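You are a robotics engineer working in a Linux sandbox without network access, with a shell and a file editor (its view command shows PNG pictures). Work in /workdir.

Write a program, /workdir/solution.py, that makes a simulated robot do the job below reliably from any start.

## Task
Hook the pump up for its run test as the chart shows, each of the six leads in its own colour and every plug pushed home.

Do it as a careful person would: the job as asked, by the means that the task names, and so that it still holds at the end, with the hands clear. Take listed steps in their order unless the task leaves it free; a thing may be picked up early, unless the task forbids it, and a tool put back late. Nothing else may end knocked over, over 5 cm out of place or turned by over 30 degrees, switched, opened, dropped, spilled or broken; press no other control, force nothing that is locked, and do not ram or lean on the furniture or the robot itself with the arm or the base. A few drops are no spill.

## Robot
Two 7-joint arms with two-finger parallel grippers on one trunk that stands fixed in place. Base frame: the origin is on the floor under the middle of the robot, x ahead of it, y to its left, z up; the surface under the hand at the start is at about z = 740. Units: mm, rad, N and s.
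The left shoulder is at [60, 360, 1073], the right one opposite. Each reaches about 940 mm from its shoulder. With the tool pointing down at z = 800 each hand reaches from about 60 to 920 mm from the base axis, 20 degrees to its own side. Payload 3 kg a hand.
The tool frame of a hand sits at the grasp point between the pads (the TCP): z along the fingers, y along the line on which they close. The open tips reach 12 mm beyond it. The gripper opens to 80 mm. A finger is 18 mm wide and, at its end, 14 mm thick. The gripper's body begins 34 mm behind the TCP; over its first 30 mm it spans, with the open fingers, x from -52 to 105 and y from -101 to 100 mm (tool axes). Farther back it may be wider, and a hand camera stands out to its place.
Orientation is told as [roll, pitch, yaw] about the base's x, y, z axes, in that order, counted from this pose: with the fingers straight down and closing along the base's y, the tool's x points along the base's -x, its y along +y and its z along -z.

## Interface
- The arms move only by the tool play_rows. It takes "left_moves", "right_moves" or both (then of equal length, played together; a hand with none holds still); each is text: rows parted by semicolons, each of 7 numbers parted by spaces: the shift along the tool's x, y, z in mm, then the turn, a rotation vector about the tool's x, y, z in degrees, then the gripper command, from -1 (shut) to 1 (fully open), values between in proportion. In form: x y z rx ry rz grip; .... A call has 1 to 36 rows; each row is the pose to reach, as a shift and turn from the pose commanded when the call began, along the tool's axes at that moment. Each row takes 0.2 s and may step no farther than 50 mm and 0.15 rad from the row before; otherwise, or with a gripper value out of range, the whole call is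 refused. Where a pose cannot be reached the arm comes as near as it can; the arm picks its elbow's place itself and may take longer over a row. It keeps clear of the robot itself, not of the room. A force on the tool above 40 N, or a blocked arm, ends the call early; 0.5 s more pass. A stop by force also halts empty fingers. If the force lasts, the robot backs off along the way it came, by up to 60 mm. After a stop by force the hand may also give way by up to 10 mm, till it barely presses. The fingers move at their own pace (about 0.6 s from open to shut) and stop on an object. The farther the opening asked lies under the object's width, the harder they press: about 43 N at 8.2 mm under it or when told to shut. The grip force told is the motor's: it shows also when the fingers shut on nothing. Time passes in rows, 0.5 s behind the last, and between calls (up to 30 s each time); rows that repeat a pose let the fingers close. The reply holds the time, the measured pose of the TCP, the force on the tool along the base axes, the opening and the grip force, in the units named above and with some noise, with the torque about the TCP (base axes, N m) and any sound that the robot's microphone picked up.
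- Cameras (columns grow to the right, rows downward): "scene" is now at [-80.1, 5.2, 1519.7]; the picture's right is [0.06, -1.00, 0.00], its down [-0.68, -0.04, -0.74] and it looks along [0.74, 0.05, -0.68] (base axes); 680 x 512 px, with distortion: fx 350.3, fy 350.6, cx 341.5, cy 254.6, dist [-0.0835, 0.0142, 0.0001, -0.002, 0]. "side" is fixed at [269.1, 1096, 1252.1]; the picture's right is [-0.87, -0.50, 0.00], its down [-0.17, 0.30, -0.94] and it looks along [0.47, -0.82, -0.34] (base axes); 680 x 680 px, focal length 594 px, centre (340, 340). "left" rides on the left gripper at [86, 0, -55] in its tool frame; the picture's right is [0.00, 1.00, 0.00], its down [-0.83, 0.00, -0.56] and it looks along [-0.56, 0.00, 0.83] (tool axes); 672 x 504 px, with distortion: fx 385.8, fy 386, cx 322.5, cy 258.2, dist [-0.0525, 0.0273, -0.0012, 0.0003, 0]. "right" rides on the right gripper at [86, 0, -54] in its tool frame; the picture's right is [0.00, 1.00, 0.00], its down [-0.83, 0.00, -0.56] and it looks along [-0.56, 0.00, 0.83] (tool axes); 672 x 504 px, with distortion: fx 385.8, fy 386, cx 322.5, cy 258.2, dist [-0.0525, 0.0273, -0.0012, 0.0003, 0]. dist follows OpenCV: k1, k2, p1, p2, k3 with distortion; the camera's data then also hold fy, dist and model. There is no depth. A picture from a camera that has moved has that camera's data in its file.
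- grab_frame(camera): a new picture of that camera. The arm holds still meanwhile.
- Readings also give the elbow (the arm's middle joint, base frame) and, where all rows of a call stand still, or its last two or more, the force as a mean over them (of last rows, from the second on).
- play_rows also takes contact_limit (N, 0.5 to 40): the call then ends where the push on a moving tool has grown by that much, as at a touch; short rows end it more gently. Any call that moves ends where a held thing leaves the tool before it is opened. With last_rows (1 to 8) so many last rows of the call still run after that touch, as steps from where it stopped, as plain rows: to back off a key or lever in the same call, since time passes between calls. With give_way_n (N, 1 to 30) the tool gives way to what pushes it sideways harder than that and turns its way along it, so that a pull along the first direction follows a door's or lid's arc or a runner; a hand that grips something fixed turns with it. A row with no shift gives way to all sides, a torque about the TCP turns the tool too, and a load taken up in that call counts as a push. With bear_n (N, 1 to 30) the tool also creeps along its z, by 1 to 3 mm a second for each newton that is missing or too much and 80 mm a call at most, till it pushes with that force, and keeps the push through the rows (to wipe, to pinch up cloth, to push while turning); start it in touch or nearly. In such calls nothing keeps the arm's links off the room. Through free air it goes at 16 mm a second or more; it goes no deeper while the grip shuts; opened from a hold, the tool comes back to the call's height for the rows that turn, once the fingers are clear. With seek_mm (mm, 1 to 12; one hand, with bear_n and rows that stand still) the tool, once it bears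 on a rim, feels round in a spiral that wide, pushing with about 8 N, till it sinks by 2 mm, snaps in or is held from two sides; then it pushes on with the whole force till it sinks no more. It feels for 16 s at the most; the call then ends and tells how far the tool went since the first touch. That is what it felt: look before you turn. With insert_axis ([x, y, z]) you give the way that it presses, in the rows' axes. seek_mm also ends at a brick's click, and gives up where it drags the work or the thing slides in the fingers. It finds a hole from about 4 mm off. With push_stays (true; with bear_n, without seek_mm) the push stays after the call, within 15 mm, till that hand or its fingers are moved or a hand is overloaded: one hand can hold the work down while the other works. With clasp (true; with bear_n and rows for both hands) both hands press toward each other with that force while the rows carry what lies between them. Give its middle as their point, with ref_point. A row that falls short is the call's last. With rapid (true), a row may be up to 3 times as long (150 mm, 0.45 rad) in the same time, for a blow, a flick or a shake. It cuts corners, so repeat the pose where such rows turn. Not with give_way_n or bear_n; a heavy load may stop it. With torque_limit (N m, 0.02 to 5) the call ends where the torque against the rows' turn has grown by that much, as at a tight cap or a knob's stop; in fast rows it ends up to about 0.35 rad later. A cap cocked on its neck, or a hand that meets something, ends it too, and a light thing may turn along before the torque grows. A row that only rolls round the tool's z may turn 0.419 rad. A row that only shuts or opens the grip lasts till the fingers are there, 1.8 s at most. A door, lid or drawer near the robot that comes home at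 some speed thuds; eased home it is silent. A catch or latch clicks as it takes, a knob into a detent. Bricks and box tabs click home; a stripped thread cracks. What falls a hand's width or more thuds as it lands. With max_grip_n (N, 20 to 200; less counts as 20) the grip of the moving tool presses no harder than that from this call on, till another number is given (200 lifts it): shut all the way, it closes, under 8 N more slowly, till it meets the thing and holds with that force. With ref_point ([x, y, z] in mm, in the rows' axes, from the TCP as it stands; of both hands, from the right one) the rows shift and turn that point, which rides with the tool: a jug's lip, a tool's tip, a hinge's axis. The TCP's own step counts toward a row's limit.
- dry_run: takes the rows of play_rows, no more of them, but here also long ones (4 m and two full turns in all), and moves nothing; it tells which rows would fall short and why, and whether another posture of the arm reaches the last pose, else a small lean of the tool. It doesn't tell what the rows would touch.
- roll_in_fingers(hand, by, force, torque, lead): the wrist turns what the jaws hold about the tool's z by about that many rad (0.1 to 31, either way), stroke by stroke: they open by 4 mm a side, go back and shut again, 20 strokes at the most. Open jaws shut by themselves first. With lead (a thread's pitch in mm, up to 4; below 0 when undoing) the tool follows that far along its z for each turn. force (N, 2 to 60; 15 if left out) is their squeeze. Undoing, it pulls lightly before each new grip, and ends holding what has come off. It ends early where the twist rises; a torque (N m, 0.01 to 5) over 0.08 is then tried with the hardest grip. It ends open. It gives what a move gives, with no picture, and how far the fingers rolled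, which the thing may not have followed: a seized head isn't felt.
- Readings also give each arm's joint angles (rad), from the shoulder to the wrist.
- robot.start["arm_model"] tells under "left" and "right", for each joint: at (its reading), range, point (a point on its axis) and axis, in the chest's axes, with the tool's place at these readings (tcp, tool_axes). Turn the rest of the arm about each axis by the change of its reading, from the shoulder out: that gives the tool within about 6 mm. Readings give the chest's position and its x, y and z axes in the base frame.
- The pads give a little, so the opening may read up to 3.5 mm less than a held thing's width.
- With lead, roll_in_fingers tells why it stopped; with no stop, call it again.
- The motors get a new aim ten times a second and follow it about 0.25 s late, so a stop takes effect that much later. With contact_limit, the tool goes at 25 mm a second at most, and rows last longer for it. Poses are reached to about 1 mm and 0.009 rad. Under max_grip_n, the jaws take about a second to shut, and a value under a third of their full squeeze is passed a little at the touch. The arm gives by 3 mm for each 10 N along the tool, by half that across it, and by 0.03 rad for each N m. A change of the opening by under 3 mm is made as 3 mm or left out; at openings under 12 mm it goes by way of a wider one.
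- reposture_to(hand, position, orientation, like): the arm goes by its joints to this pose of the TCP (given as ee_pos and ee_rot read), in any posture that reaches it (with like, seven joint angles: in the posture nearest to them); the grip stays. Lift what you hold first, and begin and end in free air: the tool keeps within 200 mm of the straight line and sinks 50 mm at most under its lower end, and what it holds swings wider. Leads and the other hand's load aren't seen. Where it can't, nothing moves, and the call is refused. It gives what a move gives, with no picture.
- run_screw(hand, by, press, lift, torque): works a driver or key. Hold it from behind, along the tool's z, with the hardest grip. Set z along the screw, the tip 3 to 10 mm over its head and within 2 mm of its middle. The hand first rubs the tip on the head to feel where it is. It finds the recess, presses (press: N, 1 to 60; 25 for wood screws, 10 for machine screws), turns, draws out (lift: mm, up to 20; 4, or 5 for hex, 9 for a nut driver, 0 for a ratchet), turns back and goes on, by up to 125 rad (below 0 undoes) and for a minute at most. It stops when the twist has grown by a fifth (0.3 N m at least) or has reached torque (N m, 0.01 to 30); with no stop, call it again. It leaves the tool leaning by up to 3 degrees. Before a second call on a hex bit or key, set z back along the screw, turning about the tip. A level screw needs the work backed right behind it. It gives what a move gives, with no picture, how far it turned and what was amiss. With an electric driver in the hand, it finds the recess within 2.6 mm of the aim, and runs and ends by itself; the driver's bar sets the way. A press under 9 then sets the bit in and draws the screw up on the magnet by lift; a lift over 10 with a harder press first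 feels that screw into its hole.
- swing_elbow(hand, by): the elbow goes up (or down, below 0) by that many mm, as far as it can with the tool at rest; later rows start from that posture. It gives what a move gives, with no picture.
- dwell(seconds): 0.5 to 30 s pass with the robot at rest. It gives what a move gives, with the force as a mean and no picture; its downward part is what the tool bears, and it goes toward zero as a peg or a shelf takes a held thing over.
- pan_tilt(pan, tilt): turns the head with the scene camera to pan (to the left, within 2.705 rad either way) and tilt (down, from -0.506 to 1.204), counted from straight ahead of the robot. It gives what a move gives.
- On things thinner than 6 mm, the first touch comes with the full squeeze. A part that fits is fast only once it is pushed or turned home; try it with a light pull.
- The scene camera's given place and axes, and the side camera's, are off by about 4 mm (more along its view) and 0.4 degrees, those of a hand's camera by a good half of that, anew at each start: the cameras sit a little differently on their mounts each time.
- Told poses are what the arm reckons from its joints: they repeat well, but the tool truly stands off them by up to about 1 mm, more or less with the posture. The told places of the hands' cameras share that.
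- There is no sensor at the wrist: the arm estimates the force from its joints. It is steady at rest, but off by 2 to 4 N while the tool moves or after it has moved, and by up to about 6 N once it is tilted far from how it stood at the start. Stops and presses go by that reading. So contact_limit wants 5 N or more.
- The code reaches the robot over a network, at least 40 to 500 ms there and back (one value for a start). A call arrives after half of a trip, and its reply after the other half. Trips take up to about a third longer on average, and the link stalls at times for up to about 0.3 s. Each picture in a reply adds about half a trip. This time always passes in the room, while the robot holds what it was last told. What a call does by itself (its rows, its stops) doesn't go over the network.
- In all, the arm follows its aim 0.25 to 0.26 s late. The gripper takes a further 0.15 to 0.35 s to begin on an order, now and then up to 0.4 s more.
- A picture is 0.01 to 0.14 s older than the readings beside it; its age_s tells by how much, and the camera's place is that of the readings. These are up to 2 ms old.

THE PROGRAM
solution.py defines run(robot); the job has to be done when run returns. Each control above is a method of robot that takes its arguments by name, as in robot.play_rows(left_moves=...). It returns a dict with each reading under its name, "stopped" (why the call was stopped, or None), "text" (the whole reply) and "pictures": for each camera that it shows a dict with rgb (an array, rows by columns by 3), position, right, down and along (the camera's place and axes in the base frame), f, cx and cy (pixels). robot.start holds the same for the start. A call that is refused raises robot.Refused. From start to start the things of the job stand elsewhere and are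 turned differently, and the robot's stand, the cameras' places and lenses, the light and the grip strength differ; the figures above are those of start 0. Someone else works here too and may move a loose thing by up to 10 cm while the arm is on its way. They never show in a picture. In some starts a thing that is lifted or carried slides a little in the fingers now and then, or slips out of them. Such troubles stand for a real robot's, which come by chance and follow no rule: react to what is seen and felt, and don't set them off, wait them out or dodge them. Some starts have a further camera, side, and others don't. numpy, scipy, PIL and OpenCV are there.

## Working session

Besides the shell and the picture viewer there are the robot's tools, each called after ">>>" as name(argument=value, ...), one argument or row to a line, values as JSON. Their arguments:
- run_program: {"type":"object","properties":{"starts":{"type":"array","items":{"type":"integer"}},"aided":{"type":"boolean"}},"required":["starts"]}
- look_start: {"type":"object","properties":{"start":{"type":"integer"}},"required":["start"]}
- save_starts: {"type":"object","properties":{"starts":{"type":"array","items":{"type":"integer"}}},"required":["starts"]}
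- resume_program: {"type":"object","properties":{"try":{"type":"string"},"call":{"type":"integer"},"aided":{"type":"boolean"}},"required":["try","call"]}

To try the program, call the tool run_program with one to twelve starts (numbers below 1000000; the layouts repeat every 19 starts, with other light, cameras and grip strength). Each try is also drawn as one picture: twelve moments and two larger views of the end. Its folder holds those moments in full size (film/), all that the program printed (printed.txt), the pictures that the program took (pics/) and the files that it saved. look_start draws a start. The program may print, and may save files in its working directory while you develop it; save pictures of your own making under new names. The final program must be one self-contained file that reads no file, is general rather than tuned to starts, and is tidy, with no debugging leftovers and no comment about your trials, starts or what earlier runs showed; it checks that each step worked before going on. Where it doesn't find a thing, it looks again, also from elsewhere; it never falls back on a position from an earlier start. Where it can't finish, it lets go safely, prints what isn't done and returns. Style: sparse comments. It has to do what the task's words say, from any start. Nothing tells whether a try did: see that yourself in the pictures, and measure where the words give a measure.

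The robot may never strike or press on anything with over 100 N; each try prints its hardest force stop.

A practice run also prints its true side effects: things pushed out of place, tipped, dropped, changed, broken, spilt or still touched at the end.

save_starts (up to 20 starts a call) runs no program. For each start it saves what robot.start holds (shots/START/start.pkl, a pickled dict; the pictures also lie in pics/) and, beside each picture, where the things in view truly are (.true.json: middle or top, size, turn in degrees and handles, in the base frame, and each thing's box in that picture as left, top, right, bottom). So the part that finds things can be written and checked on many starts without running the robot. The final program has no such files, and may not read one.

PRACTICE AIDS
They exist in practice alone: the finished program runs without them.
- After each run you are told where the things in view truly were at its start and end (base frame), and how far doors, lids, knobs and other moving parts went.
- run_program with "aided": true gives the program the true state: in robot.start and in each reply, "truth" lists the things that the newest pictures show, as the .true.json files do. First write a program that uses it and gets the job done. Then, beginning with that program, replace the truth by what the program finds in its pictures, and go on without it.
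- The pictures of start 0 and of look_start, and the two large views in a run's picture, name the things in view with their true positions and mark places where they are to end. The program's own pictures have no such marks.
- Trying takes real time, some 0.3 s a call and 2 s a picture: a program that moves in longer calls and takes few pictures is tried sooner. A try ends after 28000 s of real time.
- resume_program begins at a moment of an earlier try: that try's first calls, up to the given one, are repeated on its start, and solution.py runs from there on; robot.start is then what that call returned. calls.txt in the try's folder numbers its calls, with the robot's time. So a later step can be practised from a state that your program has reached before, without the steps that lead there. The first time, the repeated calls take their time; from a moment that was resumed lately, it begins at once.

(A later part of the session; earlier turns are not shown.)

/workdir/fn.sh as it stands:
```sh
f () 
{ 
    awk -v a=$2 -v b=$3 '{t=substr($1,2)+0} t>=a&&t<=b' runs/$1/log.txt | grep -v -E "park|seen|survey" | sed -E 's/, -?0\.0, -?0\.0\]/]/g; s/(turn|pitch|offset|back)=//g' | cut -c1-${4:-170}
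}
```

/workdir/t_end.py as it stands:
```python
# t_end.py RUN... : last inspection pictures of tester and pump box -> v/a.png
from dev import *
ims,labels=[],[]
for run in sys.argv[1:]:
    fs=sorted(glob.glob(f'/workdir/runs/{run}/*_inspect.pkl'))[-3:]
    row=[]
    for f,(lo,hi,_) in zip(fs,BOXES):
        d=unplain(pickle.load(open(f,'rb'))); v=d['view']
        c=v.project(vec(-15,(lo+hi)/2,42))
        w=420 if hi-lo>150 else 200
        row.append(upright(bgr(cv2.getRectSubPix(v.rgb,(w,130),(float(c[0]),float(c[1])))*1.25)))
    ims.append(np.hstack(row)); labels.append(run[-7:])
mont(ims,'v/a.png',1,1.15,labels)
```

>>> run_program(
  starts=[20,40,44,49,31,32,33,34,35,36,56,67],
)

```text
start 20: the program ran to its end; ended at 1137 s after 814 calls; force stops 1, the hardest at 40 N; side effects: none; picture: runs/026_start20/film.png
truly, at the start (base frame, mm): red test lead middle [743.0, -106.0, 744.0]; red test plug middle [713.0, 166.0, 746.0], turned 22.0 degrees; red test plug middle [724.0, -384.0, 746.0], turned 176.0 degrees; blue test lead middle [760.0, 151.0, 743.0]; blue test plug middle [786.0, 429.0, 746.0], turned -5.0 degrees; blue test plug middle [723.0, -125.0, 746.0], turned 167.0 degrees; green test lead middle [614.0, 45.0, 743.0]; green test plug middle [615.0, 324.0, 746.0], turned 0.0 degrees; green test plug middle [615.0, -235.0, 746.0], turned -180.0 degrees; yellow test lead middle [589.0, -59.0, 743.0]; yellow test plug middle [574.0, 220.0, 746.0], turned 3.0 degrees; yellow test plug middle [604.0, -338.0, 746.0], turned -177.0 degrees; white test lead middle [695.0, 29.0, 744.0]; white test plug middle [691.0, 307.0, 746.0], turned 3.0 degrees; white test plug middle [715.0, -248.0, 746.0], turned -178.0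 degrees; black test lead middle [702.0, -28.0, 743.0]
truly, at the end (base frame, mm): red test lead middle [750.0, -34.0, 776.0]; red test plug middle [774.0, 190.0, 782.0], turned 91.0 degrees; red test plug middle [774.0, -114.0, 782.0], turned -89.0 degrees; blue test lead middle [714.0, -2.0, 759.0]; blue test plug middle [774.0, 152.0, 782.0], turned -89.0 degrees; blue test plug middle [774.0, -152.0, 782.0], turned -90.0 degrees; green test lead middle [675.0, -79.0, 761.0]; green test plug middle [774.0, 114.0, 782.0], turned -90.0 degrees; green test plug middle [774.0, -266.0, 782.0], turned -90.0 degrees; yellow test lead middle [647.0, 119.0, 757.0]; yellow test plug middle [774.0, 266.0, 782.0], turned -91.0 degrees; yellow test plug middle [774.0, 19.0, 782.0], turned -90.0 degrees; white test lead middle [701.0, -45.0, 760.0]; white test plug middle [774.0, -19.0, 782.0], turned 90.0 degrees; white test plug middle [774.0, -189.0, 782.0], turned -85.0 degrees; black test lead middle [718.0, -1.0, 756.0]
Trying anew: the fingers didn't close on the plug
Trying anew: the plug sat badly in the fingers
Trying anew: the plug sat badly in the fingers
All six leads are plugged home.

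start 40: the program ran to its end; ended at 866 s after 704 calls; force stops 0; side effects: none; picture: runs/026_start40/film.png
truly, at the start (base frame, mm): red test lead middle [724.0, -24.0, 743.0]; red test plug middle [695.0, 252.0, 746.0], turned 1.0 degrees; red test plug middle [751.0, -301.0, 746.0], turned -174.0 degrees; blue test lead middle [695.0, -59.0, 745.0]; blue test plug middle [769.0, 208.0, 746.0], turned -24.0 degrees; blue test plug middle [675.0, -336.0, 746.0], turned -177.0 degrees; green test lead middle [612.0, 74.0, 743.0]; green test plug middle [615.0, 353.0, 746.0], turned -1.0 degrees; green test plug middle [609.0, -206.0, 746.0], turned 179.0 degrees; yellow test lead middle [581.0, -4.0, 743.0]; yellow test plug middle [577.0, 275.0, 746.0], turned 1.0 degrees; yellow test plug middle [585.0, -284.0, 746.0], turned -179.0 degrees; white test lead middle [738.0, 120.0, 743.0]; white test plug middle [717.0, 398.0, 746.0], turned 4.0 degrees; white test plug middle [758.0, -159.0, 746.0], turned -176.0 degrees; black test lead middle [662.0, -74.0, 744.0]
truly, at the end (base frame, mm): red test lead middle [675.0, 18.0, 774.0]; red test plug middle [774.0, 190.0, 782.0], turned -90.0 degrees; red test plug middle [774.0, -114.0, 782.0], turned -89.0 degrees; blue test lead middle [681.0, -19.0, 780.0]; blue test plug middle [774.0, 152.0, 782.0], turned 90.0 degrees; blue test plug middle [775.0, -152.0, 782.0], turned 90.0 degrees; green test lead middle [675.0, -64.0, 758.0]; green test plug middle [774.0, 114.0, 782.0], turned -90.0 degrees; green test plug middle [774.0, -266.0, 782.0], turned -90.0 degrees; yellow test lead middle [686.0, 75.0, 775.0]; yellow test plug middle [774.0, 266.0, 782.0], turned -88.0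 degrees; yellow test plug middle [774.0, 19.0, 782.0], turned -90.0 degrees; white test lead middle [692.0, -29.0, 762.0]; white test plug middle [774.0, -18.0, 782.0], turned -91.0 degrees; white test plug middle [775.0, -190.0, 782.0], turned -91.0 degrees; black test lead middle [695.0, -2.0, 776.0]
Trying anew: the plug sat badly in the fingers
Trying anew: the plug sat badly in the fingers
All six leads are plugged home.

start 44: the program ran to its end; ended at 813 s after 552 calls; force stops 0; side effects: none; picture: runs/026_start44/film.png
truly, at the start (base frame, mm): red test lead middle [703.0, -3.0, 743.0]; red test plug middle [687.0, 276.0, 746.0], turned 9.0 degrees; red test plug middle [718.0, -282.0, 746.0], turned -177.0 degrees; blue test lead middle [713.0, 177.0, 743.0]; blue test plug middle [681.0, 455.0, 746.0], turned 7.0 degrees; blue test plug middle [740.0, -101.0, 747.0], turned -176.0 degrees; green test lead middle [593.0, 118.0, 743.0]; green test plug middle [578.0, 397.0, 746.0], turned 4.0 degrees; green test plug middle [608.0, -161.0, 746.0], turned -177.0 degrees; yellow test lead middle [570.0, 30.0, 743.0]; yellow test plug middle [570.0, 309.0, 746.0], turned 2.0 degrees; yellow test plug middle [565.0, -250.0, 746.0], turned 179.0 degrees; white test lead middle [707.0, 80.0, 744.0]; white test plug middle [665.0, 356.0, 746.0], turned 7.0 degrees; white test plug middle [742.0, -197.0, 746.0], turned -172.0 degrees; black test lead middle [747.0, -19.0, 743.0]
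truly, at the end (base frame, mm): red test lead middle [658.0, 78.0, 756.0]; red test plug middle [774.0, 240.0, 782.0], turned -90.0 degrees; red test plug middle [774.0, -64.0, 782.0], turned -90.0 degrees; blue test lead middle [681.0, 65.0, 754.0]; blue test plug middle [774.0, 202.0, 782.0], turned -90.0 degrees; blue test plug middle [774.0, -102.0, 782.0], turned 90.0 degrees; green test lead middle [665.0, -19.0, 760.0]; green test plug middle [774.0, 164.0, 782.0], turned -90.0 degrees; green test plug middle [775.0, -216.0, 782.0], turned -90.0 degrees; yellow test lead middle [648.0, 169.0, 757.0]; yellow test plug middle [774.0, 316.0, 782.0], turned -90.0 degrees; yellow test plug middle [774.0, 69.0, 782.0], turned -90.0 degrees; white test lead middle [680.0, -19.0, 755.0]; white test plug middle [774.0, 31.0, 782.0], turned -90.0 degrees; white test plug middle [774.0, -140.0, 782.0], turned 91.0 degrees; black test lead middle [701.0, 50.0, 772.0]
All six leads are plugged home.

start 49: the program ran to its end; ended at 835 s after 650 calls; force stops 1, the hardest at 40 N; side effects: none; picture: runs/026_start49/film.png
truly, at the start (base frame, mm): red test lead middle [736.0, -69.0, 743.0]; red test plug middle [730.0, 211.0, 746.0], turned 1.0 degrees; red test plug middle [743.0, -348.0, 746.0], turned -179.0 degrees; blue test lead middle [748.0, 137.0, 743.0]; blue test plug middle [741.0, 416.0, 746.0], turned 1.0 degrees; blue test plug middle [755.0, -143.0, 746.0], turned -179.0 degrees; green test lead middle [608.0, 84.0, 743.0]; green test plug middle [602.0, 363.0, 746.0], turned 1.0 degrees; green test plug middle [614.0, -196.0, 746.0], turned -179.0 degrees; yellow test lead middle [579.0, -4.0, 743.0]; yellow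 test plug middle [580.0, 275.0, 746.0], turned 0.0 degrees; yellow test plug middle [578.0, -284.0, 746.0], turned 180.0 degrees; white test lead middle [681.0, 47.0, 743.0]; white test plug middle [699.0, 326.0, 746.0], turned -4.0 degrees; white test plug middle [663.0, -231.0, 746.0], turned 176.0 degrees; black test lead middle [725.0, -184.0, 744.0]
truly, at the end (base frame, mm): red test lead middle [678.0, 44.0, 756.0]; red test plug middle [774.0, 190.0, 782.0], turned -90.0 degrees; red test plug middle [774.0, -114.0, 782.0], turned -90.0 degrees; blue test lead middle [681.0, 26.0, 760.0]; blue test plug middle [774.0, 152.0, 782.0], turned -90.0 degrees; blue test plug middle [774.0, -152.0, 782.0], turned -90.0 degrees; green test lead middle [679.0, -62.0, 758.0]; green test plug middle [774.0, 114.0, 782.0], turned -90.0 degrees; green test plug middle [774.0, -266.0, 782.0], turned -90.0 degrees; yellow test lead middle [669.0, 97.0, 763.0]; yellow test plug middle [774.0, 266.0, 782.0], turned -90.0 degrees; yellow test plug middle [774.0, 19.0, 782.0], turned -90.0 degrees; white test lead middle [681.0, -46.0, 761.0]; white test plug middle [774.0, -19.0, 782.0], turned -90.0 degrees; white test plug middle [774.0, -190.0, 782.0], turned -90.0 degrees; black test lead middle [701.0, 0.0, 765.0]
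Trying anew: the plug sat badly in the fingers
All six leads are plugged home.

start 31: the program ran to its end; ended at 1057 s after 662 calls; force stops 0; side effects: none; picture: runs/026_start31/film.png
truly, at the start (base frame, mm): red test lead middle [715.0, -24.0, 743.0]; red test plug middle [689.0, 254.0, 746.0], turned 5.0 degrees; red test plug middle [741.0, -302.0, 746.0], turned -175.0 degrees; blue test lead middle [743.0, 89.0, 744.0]; blue test plug middle [723.0, 367.0, 746.0], turned 6.0 degrees; blue test plug middle [763.0, -189.0, 746.0], turned -176.0 degrees; green test lead middle [723.0, 228.0, 743.0]; green test plug middle [673.0, 503.0, 746.0], turned 10.0 degrees; green test plug middle [776.0, -46.0, 746.0], turned -172.0 degrees; yellow test lead middle [581.0, 47.0, 743.0]; yellow test plug middle [576.0, 326.0, 746.0], turned 1.0 degrees; yellow test plug middle [586.0, -233.0, 746.0], turned -179.0 degrees; white test lead middle [744.0, 217.0, 744.0]; white test plug middle [753.0, 496.0, 746.0], turned -3.0 degrees; white test plug middle [733.0, -61.0, 746.0], turned 178.0 degrees; black test lead middle [641.0, -51.0, 743.0]
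truly, at the end (base frame, mm): red test lead middle [659.0, 57.0, 762.0]; red test plug middle [774.0, 240.0, 782.0], turned -89.0 degrees; red test plug middle [773.0, -64.0, 782.0], turned -90.0 degrees; blue test lead middle [657.0, 22.0, 756.0]; blue test plug middle [774.0, 202.0, 782.0], turned -90.0 degrees; blue test plug middle [774.0, -102.0, 782.0], turned -90.0 degrees; green test lead middle [691.0, -24.0, 761.0]; green test plug middle [774.0, 164.0, 782.0], turned -90.0 degrees; green test plug middle [774.0, -216.0, 782.0], turned -88.0 degrees; yellow test lead middle [640.0, 177.0, 759.0]; yellow test plug middle [774.0, 316.0, 782.0], turned -89.0 degrees; yellow test plug middle [774.0, 69.0, 782.0], turned -90.0 degrees; white test lead middle [702.0, 24.0, 763.0]; white test plug middle [774.0, 31.0, 782.0], turned 90.0 degrees; white test plug middle [774.0, -140.0, 782.0], turned -91.0 degrees; black test lead middle [713.0, 45.0, 760.0]
All six leads are plugged home.

start 32: the program ran to its end; ended at 933 s after 638 calls; force stops 0; side effects: none; picture: runs/026_start32/film.png
truly, at the start (base frame, mm): red test lead middle [688.0, -127.0, 744.0]; red test plug middle [741.0, 146.0, 746.0], turned -4.0 degrees; red test plug middle [630.0, -400.0, 746.0], turned 169.0 degrees; blue test lead middle [714.0, -24.0, 743.0]; blue test plug middle [689.0, 254.0, 746.0], turned 2.0 degrees; blue test plug middle [744.0, -301.0, 746.0], turned -174.0 degrees; green test lead middle [607.0, 80.0, 743.0]; green test plug middle [606.0, 359.0, 746.0], turned 0.0 degrees; green test plug middle [611.0, -200.0, 746.0], turned -178.0 degrees; yellow test lead middle [592.0, 6.0, 743.0]; yellow test plug middle [580.0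, 285.0, 746.0], turned 3.0 degrees; yellow test plug middle [605.0, -273.0, 746.0], turned -174.0 degrees; white test lead middle [758.0, 180.0, 743.0]; white test plug middle [773.0, 459.0, 746.0], turned -3.0 degrees; white test plug middle [741.0, -99.0, 746.0], turned 177.0 degrees; black test lead middle [700.0, 35.0, 743.0]
truly, at the end (base frame, mm): red test lead middle [675.0, 41.0, 760.0]; red test plug middle [774.0, 190.0, 782.0], turned -92.0 degrees; red test plug middle [774.0, -114.0, 782.0], turned -90.0 degrees; blue test lead middle [652.0, -19.0, 756.0]; blue test plug middle [774.0, 152.0, 782.0], turned -91.0 degrees; blue test plug middle [774.0, -152.0, 782.0], turned 88.0 degrees; green test lead middle [671.0, -68.0, 756.0]; green test plug middle [774.0, 114.0, 782.0], turned -90.0 degrees; green test plug middle [774.0, -266.0, 782.0], turned -90.0 degrees; yellow test lead middle [641.0, 127.0, 757.0]; yellow test plug middle [774.0, 266.0, 782.0], turned -90.0 degrees; yellow test plug middle [774.0, 19.0, 782.0], turned -90.0 degrees; white test lead middle [693.0, -28.0, 756.0]; white test plug middle [774.0, -19.0, 782.0], turned -90.0 degrees; white test plug middle [774.0, -190.0, 782.0], turned 90.0 degrees; black test lead middle [701.0, -3.0, 761.0]
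Trying anew: the plug sat badly in the fingers
All six leads are plugged home.

start 33: the program ran to its end; ended at 792 s after 621 calls; force stops 0; side effects: none; picture: runs/026_start33/film.png
truly, at the start (base frame, mm): red test lead middle [763.0, -105.0, 743.0]; red test plug middle [772.0, 174.0, 746.0], turned -2.0 degrees; red test plug middle [753.0, -385.0, 746.0], turned 178.0 degrees; blue test lead middle [742.0, 5.0, 743.0]; blue test plug middle [758.0, 283.0, 746.0], turned -3.0 degrees; blue test plug middle [726.0, -273.0, 746.0], turned 177.0 degrees; green test lead middle [597.0, 35.0, 744.0]; green test plug middle [571.0, 311.0, 746.0], turned 4.0 degrees; green test plug middle [603.0, -227.0, 746.0], turned 147.0 degrees; yellow test lead middle [586.0, -74.0, 744.0]; yellow test plug middle [597.0, 202.0, 746.0], turned -15.0 degrees; yellow test plug middle [585.0, -353.0, 746.0], turned -180.0 degrees; white test lead middle [714.0, 89.0, 744.0]; white test plug middle [666.0, 364.0, 746.0], turned 9.0 degrees; white test plug middle [757.0, -186.0, 746.0], turned 180.0 degrees; black test lead middle [661.0, -101.0, 743.0]
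truly, at the end (base frame, mm): red test lead middle [697.0, 7.0, 756.0]; red test plug middle [774.0, 190.0, 782.0], turned -89.0 degrees; red test plug middle [774.0, -114.0, 782.0], turned -90.0 degrees; blue test lead middle [676.0, 35.0, 757.0]; blue test plug middle [774.0, 152.0, 782.0], turned -90.0 degrees; blue test plug middle [774.0, -152.0, 782.0], turned -90.0 degrees; green test lead middle [666.0, -75.0, 758.0]; green test plug middle [773.0, 114.0, 782.0], turned -90.0 degrees; green test plug middle [774.0, -266.0, 782.0], turned -90.0 degrees; yellow test lead middle [646.0, 114.0, 758.0]; yellow test plug middle [774.0, 266.0, 782.0], turned -91.0 degrees; yellow test plug middle [774.0, 19.0, 782.0], turned -90.0 degrees; white test lead middle [689.0, -41.0, 755.0]; white test plug middle [774.0, -19.0, 782.0], turned -90.0 degrees; white test plug middle [774.0, -190.0, 782.0], turned 90.0 degrees; black test lead middle [702.0, -5.0, 764.0]
All six leads are plugged home.

start 34: the program ran to its end; ended at 827 s after 577 calls; force stops 0; side effects: none; picture: runs/026_start34/film.png
truly, at the start (base frame, mm): red test lead middle [749.0, -33.0, 743.0]; red test plug middle [736.0, 246.0, 746.0], turned 3.0 degrees; red test plug middle [761.0, -312.0, 746.0], turned -177.0 degrees; blue test lead middle [717.0, 56.0, 743.0]; blue test plug middle [709.0, 335.0, 746.0], turned 2.0 degrees; blue test plug middle [727.0, -224.0, 746.0], turned -178.0 degrees; green test lead middle [613.0, 21.0, 744.0]; green test plug middle [613.0, 299.0, 746.0], turned 4.0 degrees; green test plug middle [619.0, -257.0, 746.0], turned -173.0 degrees; yellow test lead middle [631.0, -96.0, 743.0]; yellow test plug middle [577.0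, 171.0, 746.0], turned -5.0 degrees; yellow test plug middle [696.0, -366.0, 746.0], turned -165.0 degrees; white test lead middle [666.0, 65.0, 743.0]; white test plug middle [660.0, 345.0, 746.0], turned 1.0 degrees; white test plug middle [672.0, -214.0, 746.0], turned -177.0 degrees; black test lead middle [618.0, -59.0, 746.0]
truly, at the end (base frame, mm): red test lead middle [678.0, 11.0, 757.0]; red test plug middle [774.0, 190.0, 782.0], turned -90.0 degrees; red test plug middle [774.0, -114.0, 782.0], turned -89.0 degrees; blue test lead middle [649.0, -3.0, 756.0]; blue test plug middle [774.0, 152.0, 782.0], turned -90.0 degrees; blue test plug middle [774.0, -152.0, 782.0], turned -90.0 degrees; green test lead middle [670.0, -67.0, 762.0]; green test plug middle [774.0, 114.0, 782.0], turned 84.0 degrees; green test plug middle [774.0, -266.0, 782.0], turned -90.0 degrees; yellow test lead middle [646.0, 115.0, 758.0]; yellow test plug middle [774.0, 266.0, 782.0], turned -89.0 degrees; yellow test plug middle [774.0, 19.0, 782.0], turned -90.0 degrees; white test lead middle [684.0, -32.0, 757.0]; white test plug middle [774.0, -19.0, 782.0], turned -90.0 degrees; white test plug middle [774.0, -190.0, 782.0], turned -90.0 degrees; black test lead middle [699.0, -1.0, 765.0]
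All six leads are plugged home.

start 35: the program ran to its end; ended at 857 s after 654 calls; force stops 0; side effects: none; picture: runs/026_start35/film.png
truly, at the start (base frame, mm): red test lead middle [679.0, 31.0, 747.0]; red test plug middle [756.0, 262.0, 746.0], turned 119.0 degrees; red test plug middle [679.0, -242.0, 746.0], turned 10.0 degrees; blue test lead middle [728.0, 136.0, 744.0]; blue test plug middle [695.0, 414.0, 746.0], turned 9.0 degrees; blue test plug middle [753.0, -142.0, 746.0], turned 179.0 degrees; green test lead middle [728.0, 264.0, 743.0]; green test plug middle [742.0, 543.0, 746.0], turned 174.0 degrees; green test plug middle [717.0, -15.0, 746.0], turned 173.0 degrees; yellow test lead middle [589.0, -21.0, 743.0]; yellow test plug middle [586.0, 258.0, 746.0], turned 1.0 degrees; yellow test plug middle [592.0, -301.0, 746.0], turned -179.0 degrees; white test lead middle [657.0, 210.0, 743.0]; white test plug middle [648.0, 490.0, 746.0], turned 2.0 degrees; white test plug middle [666.0, -69.0, 746.0], turned -178.0 degrees; black test lead middle [636.0, 8.0, 743.0]
truly, at the end (base frame, mm): red test lead middle [682.0, 103.0, 758.0]; red test plug middle [774.0, 290.0, 782.0], turned 91.0 degrees; red test plug middle [774.0, -14.0, 782.0], turned -90.0 degrees; blue test lead middle [698.0, 81.0, 759.0]; blue test plug middle [774.0, 252.0, 782.0], turned -90.0 degrees; blue test plug middle [774.0, -52.0, 782.0], turned -88.0 degrees; green test lead middle [704.0, 52.0, 772.0]; green test plug middle [774.0, 214.0, 782.0], turned 90.0 degrees; green test plug middle [774.0, -166.0, 782.0], turned 89.0 degrees; yellow test lead middle [666.0, 209.0, 768.0]; yellow test plug middle [774.0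, 366.0, 782.0], turned -90.0 degrees; yellow test plug middle [774.0, 119.0, 782.0], turned -90.0 degrees; white test lead middle [695.0, 83.0, 758.0]; white test plug middle [774.0, 81.0, 782.0], turned -90.0 degrees; white test plug middle [774.0, -90.0, 782.0], turned -91.0 degrees; black test lead middle [714.0, 94.0, 771.0]
Trying anew: the cord didn't follow
All six leads are plugged home.

start 36: the program ran to its end; ended at 732 s after 605 calls; force stops 0; side effects: none; picture: runs/026_start36/film.png
truly, at the start (base frame, mm): red test lead middle [760.0, -120.0, 743.0]; red test plug middle [744.0, 159.0, 746.0], turned 4.0 degrees; red test plug middle [778.0, -399.0, 746.0], turned -177.0 degrees; blue test lead middle [717.0, 20.0, 743.0]; blue test plug middle [721.0, 300.0, 746.0], turned -1.0 degrees; blue test plug middle [715.0, -259.0, 746.0], turned 179.0 degrees; green test lead middle [610.0, 119.0, 743.0]; green test plug middle [617.0, 398.0, 746.0], turned -1.0 degrees; green test plug middle [604.0, -161.0, 746.0], turned 179.0 degrees; yellow test lead middle [574.0, -25.0, 743.0]; yellow test plug middle [571.0, 254.0, 746.0], turned 1.0 degrees; yellow test plug middle [577.0, -304.0, 746.0], turned -179.0 degrees; white test lead middle [767.0, 78.0, 743.0]; white test plug middle [758.0, 357.0, 746.0], turned 2.0 degrees; white test plug middle [776.0, -201.0, 746.0], turned -179.0 degrees; black test lead middle [654.0, 40.0, 743.0]
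truly, at the end (base frame, mm): red test lead middle [654.0, 62.0, 759.0]; red test plug middle [774.0, 240.0, 782.0], turned -90.0 degrees; red test plug middle [774.0, -64.0, 782.0], turned -90.0 degrees; blue test lead middle [651.0, 35.0, 757.0]; blue test plug middle [774.0, 202.0, 782.0], turned -90.0 degrees; blue test plug middle [774.0, -102.0, 782.0], turned -90.0 degrees; green test lead middle [677.0, -6.0, 756.0]; green test plug middle [774.0, 164.0, 782.0], turned -90.0 degrees; green test plug middle [774.0, -216.0, 782.0], turned -90.0 degrees; yellow test lead middle [643.0, 171.0, 759.0]; yellow test plug middle [774.0, 316.0, 782.0], turned -90.0 degrees; yellow test plug middle [774.0, 69.0, 782.0], turned -90.0 degrees; white test lead middle [667.0, -6.0, 757.0]; white test plug middle [774.0, 31.0, 782.0], turned -90.0 degrees; white test plug middle [774.0, -140.0, 782.0], turned 90.0 degrees; black test lead middle [706.0, 48.0, 758.0]
All six leads are plugged home.

start 56: the program ran to its end; ended at 894 s after 656 calls; force stops 0; side effects: none; picture: runs/026_start56/film.png
truly, at the start (base frame, mm): red test lead middle [747.0, -390.0, 743.0]; red test plug middle [776.0, -112.0, 746.0], turned -6.0 degrees; red test plug middle [718.0, -668.0, 746.0], turned 174.0 degrees; blue test lead middle [736.0, -306.0, 743.0]; blue test plug middle [764.0, -28.0, 746.0], turned -6.0 degrees; blue test plug middle [710.0, -585.0, 746.0], turned 174.0 degrees; green test lead middle [612.0, -212.0, 743.0]; green test plug middle [617.0, 67.0, 746.0], turned -1.0 degrees; green test plug middle [633.0, -488.0, 746.0], turned -164.0 degrees; yellow test lead middle [578.0, -313.0, 743.0]; yellow test plug middle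 [579.0, -34.0, 746.0], turned 0.0 degrees; yellow test plug middle [577.0, -593.0, 746.0], turned 180.0 degrees; white test lead middle [694.0, -151.0, 743.0]; white test plug middle [719.0, 127.0, 746.0], turned -5.0 degrees; white test plug middle [667.0, -430.0, 746.0], turned 175.0 degrees; black test lead middle [611.0, -392.0, 743.0]
truly, at the end (base frame, mm): red test lead middle [669.0, -263.0, 761.0]; red test plug middle [774.0, -110.0, 782.0], turned -90.0 degrees; red test plug middle [775.0, -414.0, 782.0], turned -90.0 degrees; blue test lead middle [661.0, -283.0, 759.0]; blue test plug middle [774.0, -148.0, 782.0], turned -90.0 degrees; blue test plug middle [774.0, -452.0, 782.0], turned -90.0 degrees; green test lead middle [685.0, -347.0, 763.0]; green test plug middle [774.0, -186.0, 782.0], turned -90.0 degrees; green test plug middle [775.0, -565.0, 782.0], turned -90.0 degrees; yellow test lead middle [643.0, -174.0, 756.0]; yellow test plug middle [774.0, -34.0, 782.0], turned -90.0 degrees; yellow test plug middle [774.0, -281.0, 782.0], turned -90.0 degrees; white test lead middle [681.0, -418.0, 769.0]; white test plug middle [775.0, -319.0, 782.0], turned -90.0 degrees; white test plug middle [775.0, -490.0, 782.0], turned -90.0 degrees; black test lead middle [696.0, -305.0, 770.0]
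Trying anew: a hand fell short of its aim
Trying anew: stopped in row 8 (right hand): the held thing left the tool; the commanded pose is now the measured one
All six leads are plugged home.

start 67: the program ran to its end; ended at 1123 s after 682 calls; force stops 0; side effects: none; picture: runs/026_start67/film.png
truly, at the start (base frame, mm): red test lead middle [744.0, -126.0, 743.0]; red test plug middle [774.0, 152.0, 746.0], turned -6.0 degrees; red test plug middle [714.0, -404.0, 746.0], turned 174.0 degrees; blue test lead middle [740.0, -42.0, 746.0]; blue test plug middle [736.0, 236.0, 746.0], turned -173.0 degrees; blue test plug middle [738.0, -320.0, 746.0], turned 7.0 degrees; green test lead middle [593.0, 83.0, 743.0]; green test plug middle [580.0, 362.0, 746.0], turned 3.0 degrees; green test plug middle [608.0, -196.0, 746.0], turned -177.0 degrees; yellow test lead middle [576.0, -53.0, 743.0]; yellow test plug middle [540.0, 221.0, 746.0], turned 22.0 degrees; yellow test plug middle [576.0, -332.0, 746.0], turned 179.0 degrees; white test lead middle [718.0, 92.0, 743.0]; white test plug middle [685.0, 369.0, 746.0], turned 9.0 degrees; white test plug middle [733.0, -186.0, 747.0], turned 178.0 degrees; black test lead middle [627.0, -103.0, 743.0]
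truly, at the end (base frame, mm): red test lead middle [690.0, 17.0, 762.0]; red test plug middle [774.0, 190.0, 782.0], turned -90.0 degrees; red test plug middle [774.0, -114.0, 782.0], turned -89.0 degrees; blue test lead middle [696.0, 18.0, 757.0]; blue test plug middle [774.0, 152.0, 782.0], turned -90.0 degrees; blue test plug middle [774.0, -152.0, 782.0], turned -90.0 degrees; green test lead middle [675.0, -63.0, 759.0]; green test plug middle [774.0, 114.0, 782.0], turned -90.0 degrees; green test plug middle [775.0, -266.0, 782.0], turned -90.0 degrees; yellow test lead middle [670.0, 88.0, 759.0]; yellow test plug middle [774.0, 266.0, 782.0], turned -90.0 degrees; yellow test plug middle [774.0, 19.0, 782.0], turned -90.0 degrees; white test lead middle [673.0, -35.0, 763.0]; white test plug middle [774.0, -19.0, 782.0], turned -90.0 degrees; white test plug middle [774.0, -190.0, 782.0], turned 90.0 degrees; black test lead middle [701.0, -4.0, 766.0]
Trying anew: the plug slipped out
Trying anew: stopped in row 9 (right hand): the held thing left the tool; the commanded pose is now the measured one
All six leads are plugged home.
```

```bash
cd /workdir && for s in 20 40 44 49 31 32 33 34 35 36 56 67; do echo "== $s: $(grep -E 'look (tester COM|pump Z2)' runs/026_start$s/log.txt | awk '{printf "%s %s %s %s; ", $5,$6,$7,$8}') snaps $(grep -c 'DONE.*True' runs/026_start$s/log.txt) mindepth $(grep -E '  look ' runs/026_start$s/log.txt | tail -12 | awk '{print $6}' | sort -n | head -1)"; grep -E "SETBACK|STOP|PRESS|heard" runs/026_start$s/log.txt | cut -c1-120 | head -14; done; python3 t_end.py 026_start20 026_start40 026_start44 026_start49 026_start31 026_start32 026_start33 026_start34 026_start35 026_start36 026_start56 026_start67; python3 -c "
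import cv2;a=cv2.imread('v/a.png');cv2.imwrite('v/a.png',cv2.resize(a,None,fx=.8,fy=.8,interpolation=cv2.INTER_AREA))"
```

```text
== 20: COM 15.96 0.44 True; Z2 15.67 0.37 True;  snaps 12 mindepth 15.35
[25s c26]    STOP stopped in row 1 (left hand): the force on the tool passed its limit at 40 N (the readings are from af
[26s c26] SETBACK the fingers didn't close on the plug
[925s c686] SETBACK the plug sat badly in the fingers
[1023s c746] SETBACK the plug sat badly in the fingers
== 40: COM 16.31 0.48 True; Z2 15.85 0.45 True;  snaps 12 mindepth 15.35
[276s c273] SETBACK the plug sat badly in the fingers
[448s c410] SETBACK the plug sat badly in the fingers
== 44: COM 16.25 0.46 True; Z2 16.01 0.48 True;  snaps 12 mindepth 15.86
== 49: COM 16.16 0.52 True; Z2 15.80 0.49 True;  snaps 12 mindepth 15.78
[181s c184]    STOP stopped in row 9 (right hand): the force on the tool passed its limit at 40 N (the readings are from
[424s c366] SETBACK the plug sat badly in the fingers
== 31: COM 16.03 0.39 True; Z2 15.97 0.39 True;  snaps 12 mindepth 14.58
== 32: COM 15.94 0.42 True; Z2 16.27 0.41 True;  snaps 12 mindepth 15.71
[354s c279] SETBACK the plug sat badly in the fingers
== 33: COM 18.56 0.57 True; Z2 15.85 0.40 True;  snaps 12 mindepth 15.23
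== 34: COM 16.59 0.49 True; Z2 15.92 0.45 True;  snaps 12 mindepth 15.73
== 35: COM 16.08 0.53 True; Z2 18.22 0.43 True;  snaps 12 mindepth 15.72
[700s c558] SETBACK the cord didn't follow
== 36: COM 15.99 0.50 True; Z2 15.96 0.48 True;  snaps 12 mindepth 15.19
== 56: COM 16.22 0.50 True; Z2 15.55 0.44 True;  snaps 12 mindepth 15.26
[660s c508] SETBACK a hand fell short of its aim
[795s c592]    STOP stopped in row 8 (right hand): the held thing left the tool; the commanded pose is now the measured 
[798s c592] SETBACK stopped in row 8 (right hand): the held thing left the tool; the commanded pose is now the measured 
== 67: COM 15.92 0.49 True; Z2 15.78 0.52 True;  snaps 12 mindepth 15.78
[864s c556]    STOP stopped in row 7 (left hand): the held thing left the tool; the commanded pose is now the measured o
[869s c556] SETBACK the plug slipped out
[983s c612]    STOP stopped in row 9 (right hand): the held thing left the tool; the commanded pose is now the measured 
[985s c612] SETBACK stopped in row 9 (right hand): the held thing left the tool; the commanded pose is now the measured 
```

View /workdir/v/a.png

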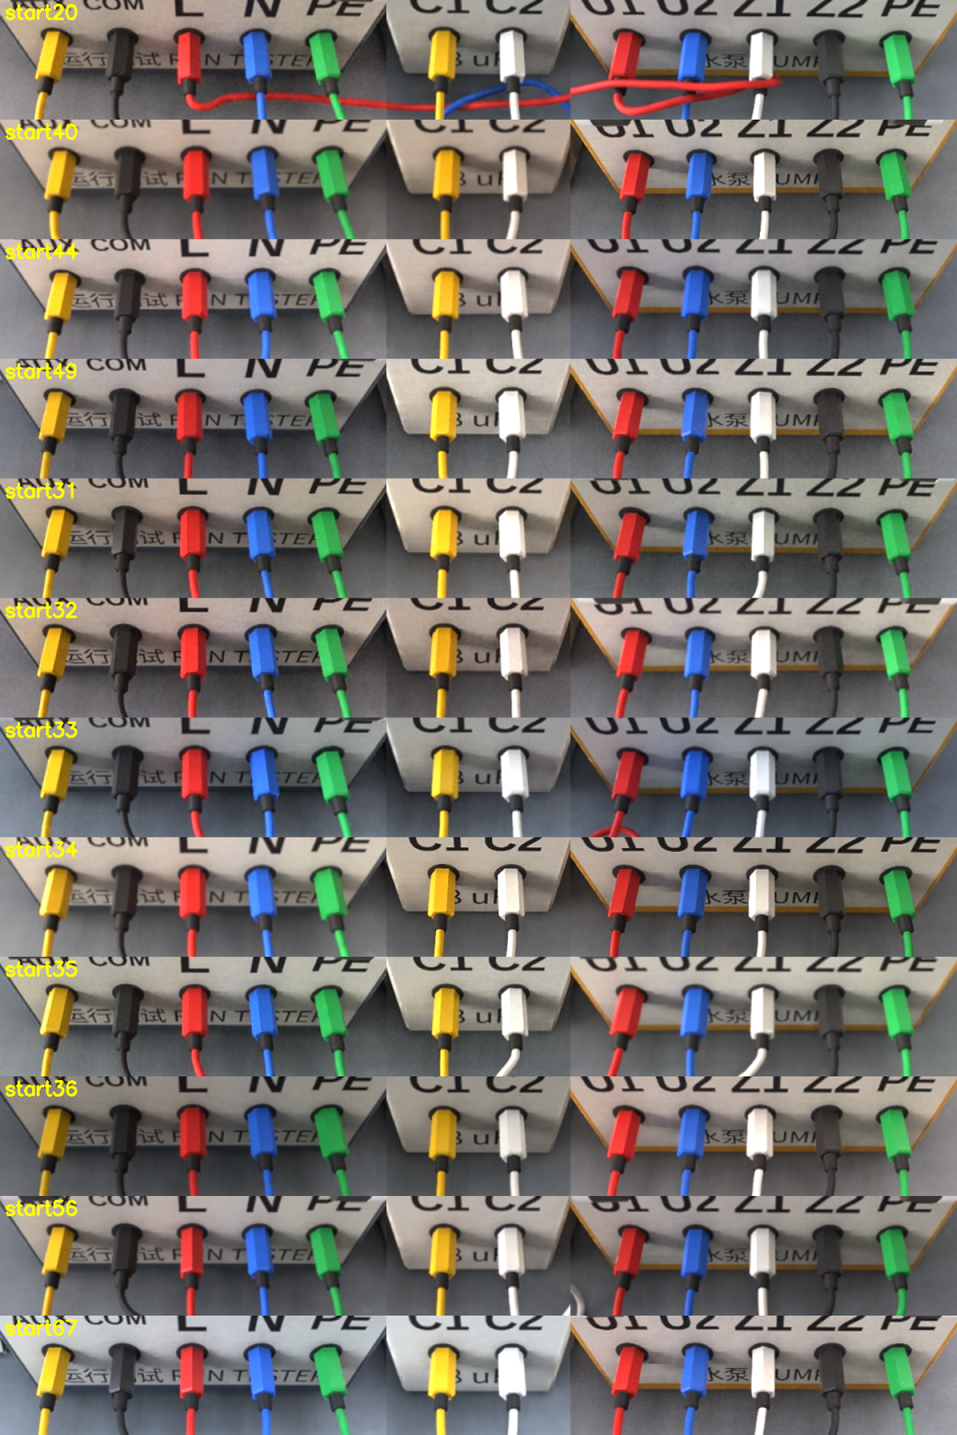

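```bash
cd /workdir && . ./fn.sh; echo 20a; f 026_start20 8 30 150; echo 20b; f 026_start20 860 1120 150 | grep -v -E "mouth|dry|UNTW"; echo 67; f 026_start67 835 1010 150| grep -v -E "mouth|dry|UNTW|push|tip"
```

```text
20a
[9s c20] RELAY  white left [-93.0, 306.1, 6.0][92.4] to [-133.0, 300.0, 6.0][84.0] SkewGrip(-31, 31, 3)
[18s c23] close 3 [-93.3, 305.4, 6.9][92.9, 0.4, -4.0] 0.79 [-0.7, 0.3, 0.9]
[25s c25] touch -0.02 [-93.2, 302.4, 14.8][-118.1, -31.0, -180.0]
[25s c26]    STOP stopped in row 1 (left hand): the force on the tool passed its limit at 40 N (the readings are from after the stop); the commanded p
[26s c26] took SkewGrip(-31, 31, 3) rest -0.02 z 1.78 gap 19.00 
[26s c26] SETBACK the fingers didn't close on the plug
20b
[860s c651] close 67 [-218.8, 224.3, 7.0][96.2, -0.4, -0.7] 0.83 [-0.6, -0.7, 1.0]
[866s c653] touch 0.14 [-217.7, 213.4, 14.9][-83.8, -33.0, 180.0]
[867s c654] took SideGrip(0, 33, 11) rest 0.14 z 0.14 gap 12.50 
[872s c656] held 68 [-88.5, 209.9, 55.6][0.7, -0.2, -1.5] 0.73 gap 12.50 
[876s c659] held 69 [-37.9, 268.9, 41.5][0.1, 0.1, -0.7] 0.75 gap 12.50 
[878s c660] tip [-3.5, 0.0, -0.6] allowed 19.64 pitch 33.17
[880s c661] push 10.50 9 -> 9.30 F 5.32 snap False
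[882s c662] push 20.50 30 -> 14.54 F 17.71 snap True
[886s c665] DONE tester AUX True
[889s c670] PLUG IN green tester PE left [-168.1, 309.9, 6.0][107.0] SideGrip(0, 33, 11) 
[898s c674] close 71 [-167.3, 309.6, 7.1][106.9, -0.5, 3.8] 0.89 [-0.5, -0.7, 1.1]
[904s c676] touch -0.06 [-164.1, 299.1, 14.9][-73.1, -33.0, 180.0]
[905s c677] took SideGrip(0, 33, 11) rest -0.06 z -0.06 gap 12.60 
[911s c679] held 72 [-89.2, 172.0, 56.6][1.8, 1.6, -0.5] 0.30 gap 12.60 
[925s c686] SETBACK the plug sat badly in the fingers
[943s c695] PLUG IN green pump PE right [-167.1, -221.9, 6.0][-93.1] SideGrip(0, 29, 8) 
[951s c698] close 74 [-167.7, -220.7, 7.3][-93.2, -0.0, 0.6] 1.00 [-1.2, -0.6, 1.3]
[956s c700] touch 0.74 [-167.2, -212.7, 14.8][86.8, -29.0, -180.0]
[958s c701] took SideGrip(0, 29, 8) rest 0.74 z 0.84 gap 12.60 
[963s c703] held 75 [-91.2, -209.3, 55.0][-0.4, -0.0, 0.9] 0.73 gap 12.60 
[967s c706] held 76 [-38.2, -265.8, 43.7][0.0, 2.1, 3.1] 0.84 gap 12.50 
[968s c707] tip [-3.1, 0.6, -0.3] allowed 21.36 pitch 26.58
[971s c708] push 10.50 9 -> 5.62 F -2.89 snap False
[973s c709] bear 9 {} -> 6.09 F 2.50 [-8.0, 0.9, 0.1] snap False
[975s c712] held 77 [-36.3, -266.4, 43.0][0.9, 0.2, 3.1] 0.81 gap 12.60 
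[976s c713] tip [-2.8, 0.8, 0.1] allowed 21.30 pitch 26.81
[979s c714] push 10.50 9 -> 5.65 F 0.59 snap False
[981s c715] bear 9 {} -> 6.04 F 3.78 [-8.4, 4.4, 0.8] snap False
[983s c718] held 78 [-36.5, -268.5, 40.7][-0.2, 0.7, 3.1] 0.83 gap 12.60 
[985s c719] tip [-4.5, -1.0, -1.1] allowed 20.74 pitch 25.73
[986s c720] push 10.50 9 -> -4.43 F -8.80 snap False
[988s c723] held 79 [-38.4, -267.3, 45.2][-1.2, 1.8, 4.2] 0.91 gap 12.50 
[990s c724] tip [-2.5, 0.3, -0.4] allowed 18.87 pitch 24.58
[992s c725] push 10.50 9 -> 5.71 F -0.59 snap False
[995s c726] bear 9 {} -> 6.19 F 3.90 [-7.8, 0.4, -0.7] snap False
[997s c729] held 80 [-35.9, -264.6, 42.8][0.7, -2.6, 5.1] 0.78 gap 12.50 
[998s c730] tip [-1.7, 0.0, 0.5] allowed 21.37 pitch 27.39
[1000s c731] push 10.50 9 -> 1.52 F -0.00 snap False
[1002s c732] bear 9 {} -> 3.44 F 3.71 [-7.4, -3.4, -1.2] snap False
[1004s c735] held 81 [-36.7, -268.5, 43.2][-0.8, 1.3, 6.7] 0.84 gap 12.50 
[1006s c736] tip [-4.5, 0.3, 0.0] allowed 21.23 pitch 26.58
[1007s c737] push 10.50 9 -> -4.33 F -8.91 snap False
[1023s c746] SETBACK the plug sat badly in the fingers
[1033s c752] PLUG IN green tester PE left [-198.0, 195.7, 6.0][71.2] SideGrip(0, 33, 11) 
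[1042s c756] close 83 [-198.1, 194.8, 7.2][70.8, -0.2, 0.5] 0.92 [-0.9, -0.1, 1.2]
[1048s c758] touch -0.26 [-201.8, 184.4, 14.9][-109.2, -33.0, -180.0]
[1049s c759] took SideGrip(0, 33, 11) rest -0.26 z -0.26 gap 12.50 
[1054s c761] held 84 [-89.7, 171.3, 55.9][0.2, 0.2, 2.4] 0.72 gap 12.50 
[1058s c764] held 85 [-38.4, 116.7, 42.5][0.3, 0.2, 1.6] 0.72 gap 12.50 
[1059s c765] tip [-3.2, -0.5, -0.5] allowed 18.93 pitch 33.00
[1061s c766] push 10.50 9 -> 8.61 F 6.20 snap False
[1064s c767] push 20.50 30 -> 14.34 F 21.39 snap True
[1067s c770] DONE tester PE True
[1070s c774] PLUG IN green pump PE right [-160.2, -236.7, 6.0][-58.2] SideGrip(0, 29, 8) 
[1077s c777] close 87 [-161.0, -235.7, 8.3][-57.8, -4.7, -0.3] 0.98 [-1.4, -0.2, 2.3]
[1083s c779] touch 0.94 [-165.3, -228.9, 14.8][122.2, -29.0, 180.0]
[1084s c780] took SideGrip(0, 29, 8) rest 0.94 z 0.94 gap 12.80 
[1088s c782] held 88 [-91.3, -209.5, 55.9][-0.2, -4.6, 0.4] 0.78 gap 12.80 
[1092s c785] held 89 [-38.0, -266.8, 43.0][-0.1, 0.5, -0.4] 0.81 gap 12.80 
[1094s c786] tip [-3.0, 0.0, 0.2] allowed 23.38 pitch 33.46
[1096s c787] push 10.50 9 -> 6.75 F -0.41 snap False
[1099s c788] push 20.50 30 -> 9.66 F 1.79 snap False
[1101s c789] bear 14 {'give_way_n': 2} -> 9.71 F 8.60 [-13.7, -1.0, 0.6] snap False
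[1104s c790] bear 22 {'give_way_n': 2} -> 9.70 F 17.60 [-22.7, -1.5, 2.4] snap False
[1106s c791] bear 30 {'give_way_n': 2} -> 13.78 F 24.90 [-30.0, -1.1, 1.2] snap True
[1111s c794] DONE pump PE True
[1118s c801] inspect 91 [-0.7, 2.4, 0.1][-0.2] 1.00
[1118s c801]   look tester L 15.35 0.75 True
[1118s c801]   look tester PE 16.19 0.79 True
[1118s c801]   look tester AUX 16.16 0.81 True
[1118s c801]   look tester COM 15.96 0.44 True
[1118s c801]   look tester N 16.28 0.72 True
67
[845s c542] DONE pump PE True
[847s c549] RELAY  yellow left [-159.4, 264.9, 6.0][76.7] to [-168.0, 324.0, 6.0][84.0] EndGrip(-90, 30, 4)
[855s c552] close 59 [-160.1, 264.9, 6.7][75.6, -0.5, -0.2] 0.95 [-0.2, 0.7, 0.7]
[862s c554] touch -0.61 [-164.2, 265.9, 21.9][165.6, -30.0, -180.0]
[864s c555] took EndGrip(-90, 30, 4) rest -0.61 z -0.41 gap 26.80 above
[864s c556]    STOP stopped in row 7 (left hand): the held thing left the tool; the commanded pose is now the measured one
[869s c556] SETBACK the plug slipped out
[889s c564] PLUG IN yellow tester AUX left [-156.0, 300.3, 6.0][73.9] SideGrip(0, 33, 11) 
[896s c567] close 61 [-157.1, 298.6, 6.4][73.6, 0.3, 1.2] 0.94 [-1.9, 0.6, 0.4]
[903s c569] touch 0.35 [-160.2, 288.1, 14.9][-106.4, -33.0, -180.0]
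[904s c570] took SideGrip(0, 33, 11) rest 0.35 z 0.45 gap 12.20 
[909s c572] held 62 [-87.3, 209.5, 55.1][-0.5, -1.0, 0.1] 0.73 gap 12.20 
[914s c575] held 63 [-37.4, 267.0, 42.6][-0.0, 1.9, 0.8] 0.73 gap 12.20 
[925s c581] DONE tester AUX True
[928s c588] RELAY  red right [-121.3, -228.0, 6.0][-101.0] to [-168.0, -264.0, 6.0][-84.0] EndGrip(90, 30, 4)
[936s c591] close 65 [-122.6, -226.9, 7.7][-100.6, -0.3, 6.4] 1.00 [-0.8, -1.4, 1.7]
[942s c593] touch -0.73 [-126.7, -226.2, 22.9][169.4, -30.0, 180.0]
[944s c594] took EndGrip(90, 30, 4) rest -0.73 z -1.03 gap 26.80 above
[963s c604] PLUG IN red pump U1 right [-166.7, -267.4, 6.0][-101.3] SideGrip(0, 29, 8) 
[975s c608] close 67 [-166.3, -265.7, 7.6][-101.1, -0.4, 0.6] 0.98 [-1.8, 0.0, 1.6]
[982s c610] touch 1.33 [-164.8, -257.9, 14.8][78.9, -29.0, -180.0]
[983s c611] took SideGrip(0, 29, 8) rest 1.33 z 1.33 gap 12.40 
[983s c612]    STOP stopped in row 9 (right hand): the held thing left the tool; the commanded pose is now the measured one
[985s c612] SETBACK stopped in row 9 (right hand): the held thing left the tool; the commanded pose is now the measured one
[998s c618] PLUG IN red pump U1 right [-161.2, -253.7, 6.0][-115.0] SideGrip(0, 26, 8) 
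[1009s c622] close 69 [-160.1, -253.0, 7.8][-115.0, -0.4, 0.8] 0.98 [-1.1, 0.7, 1.8]
```

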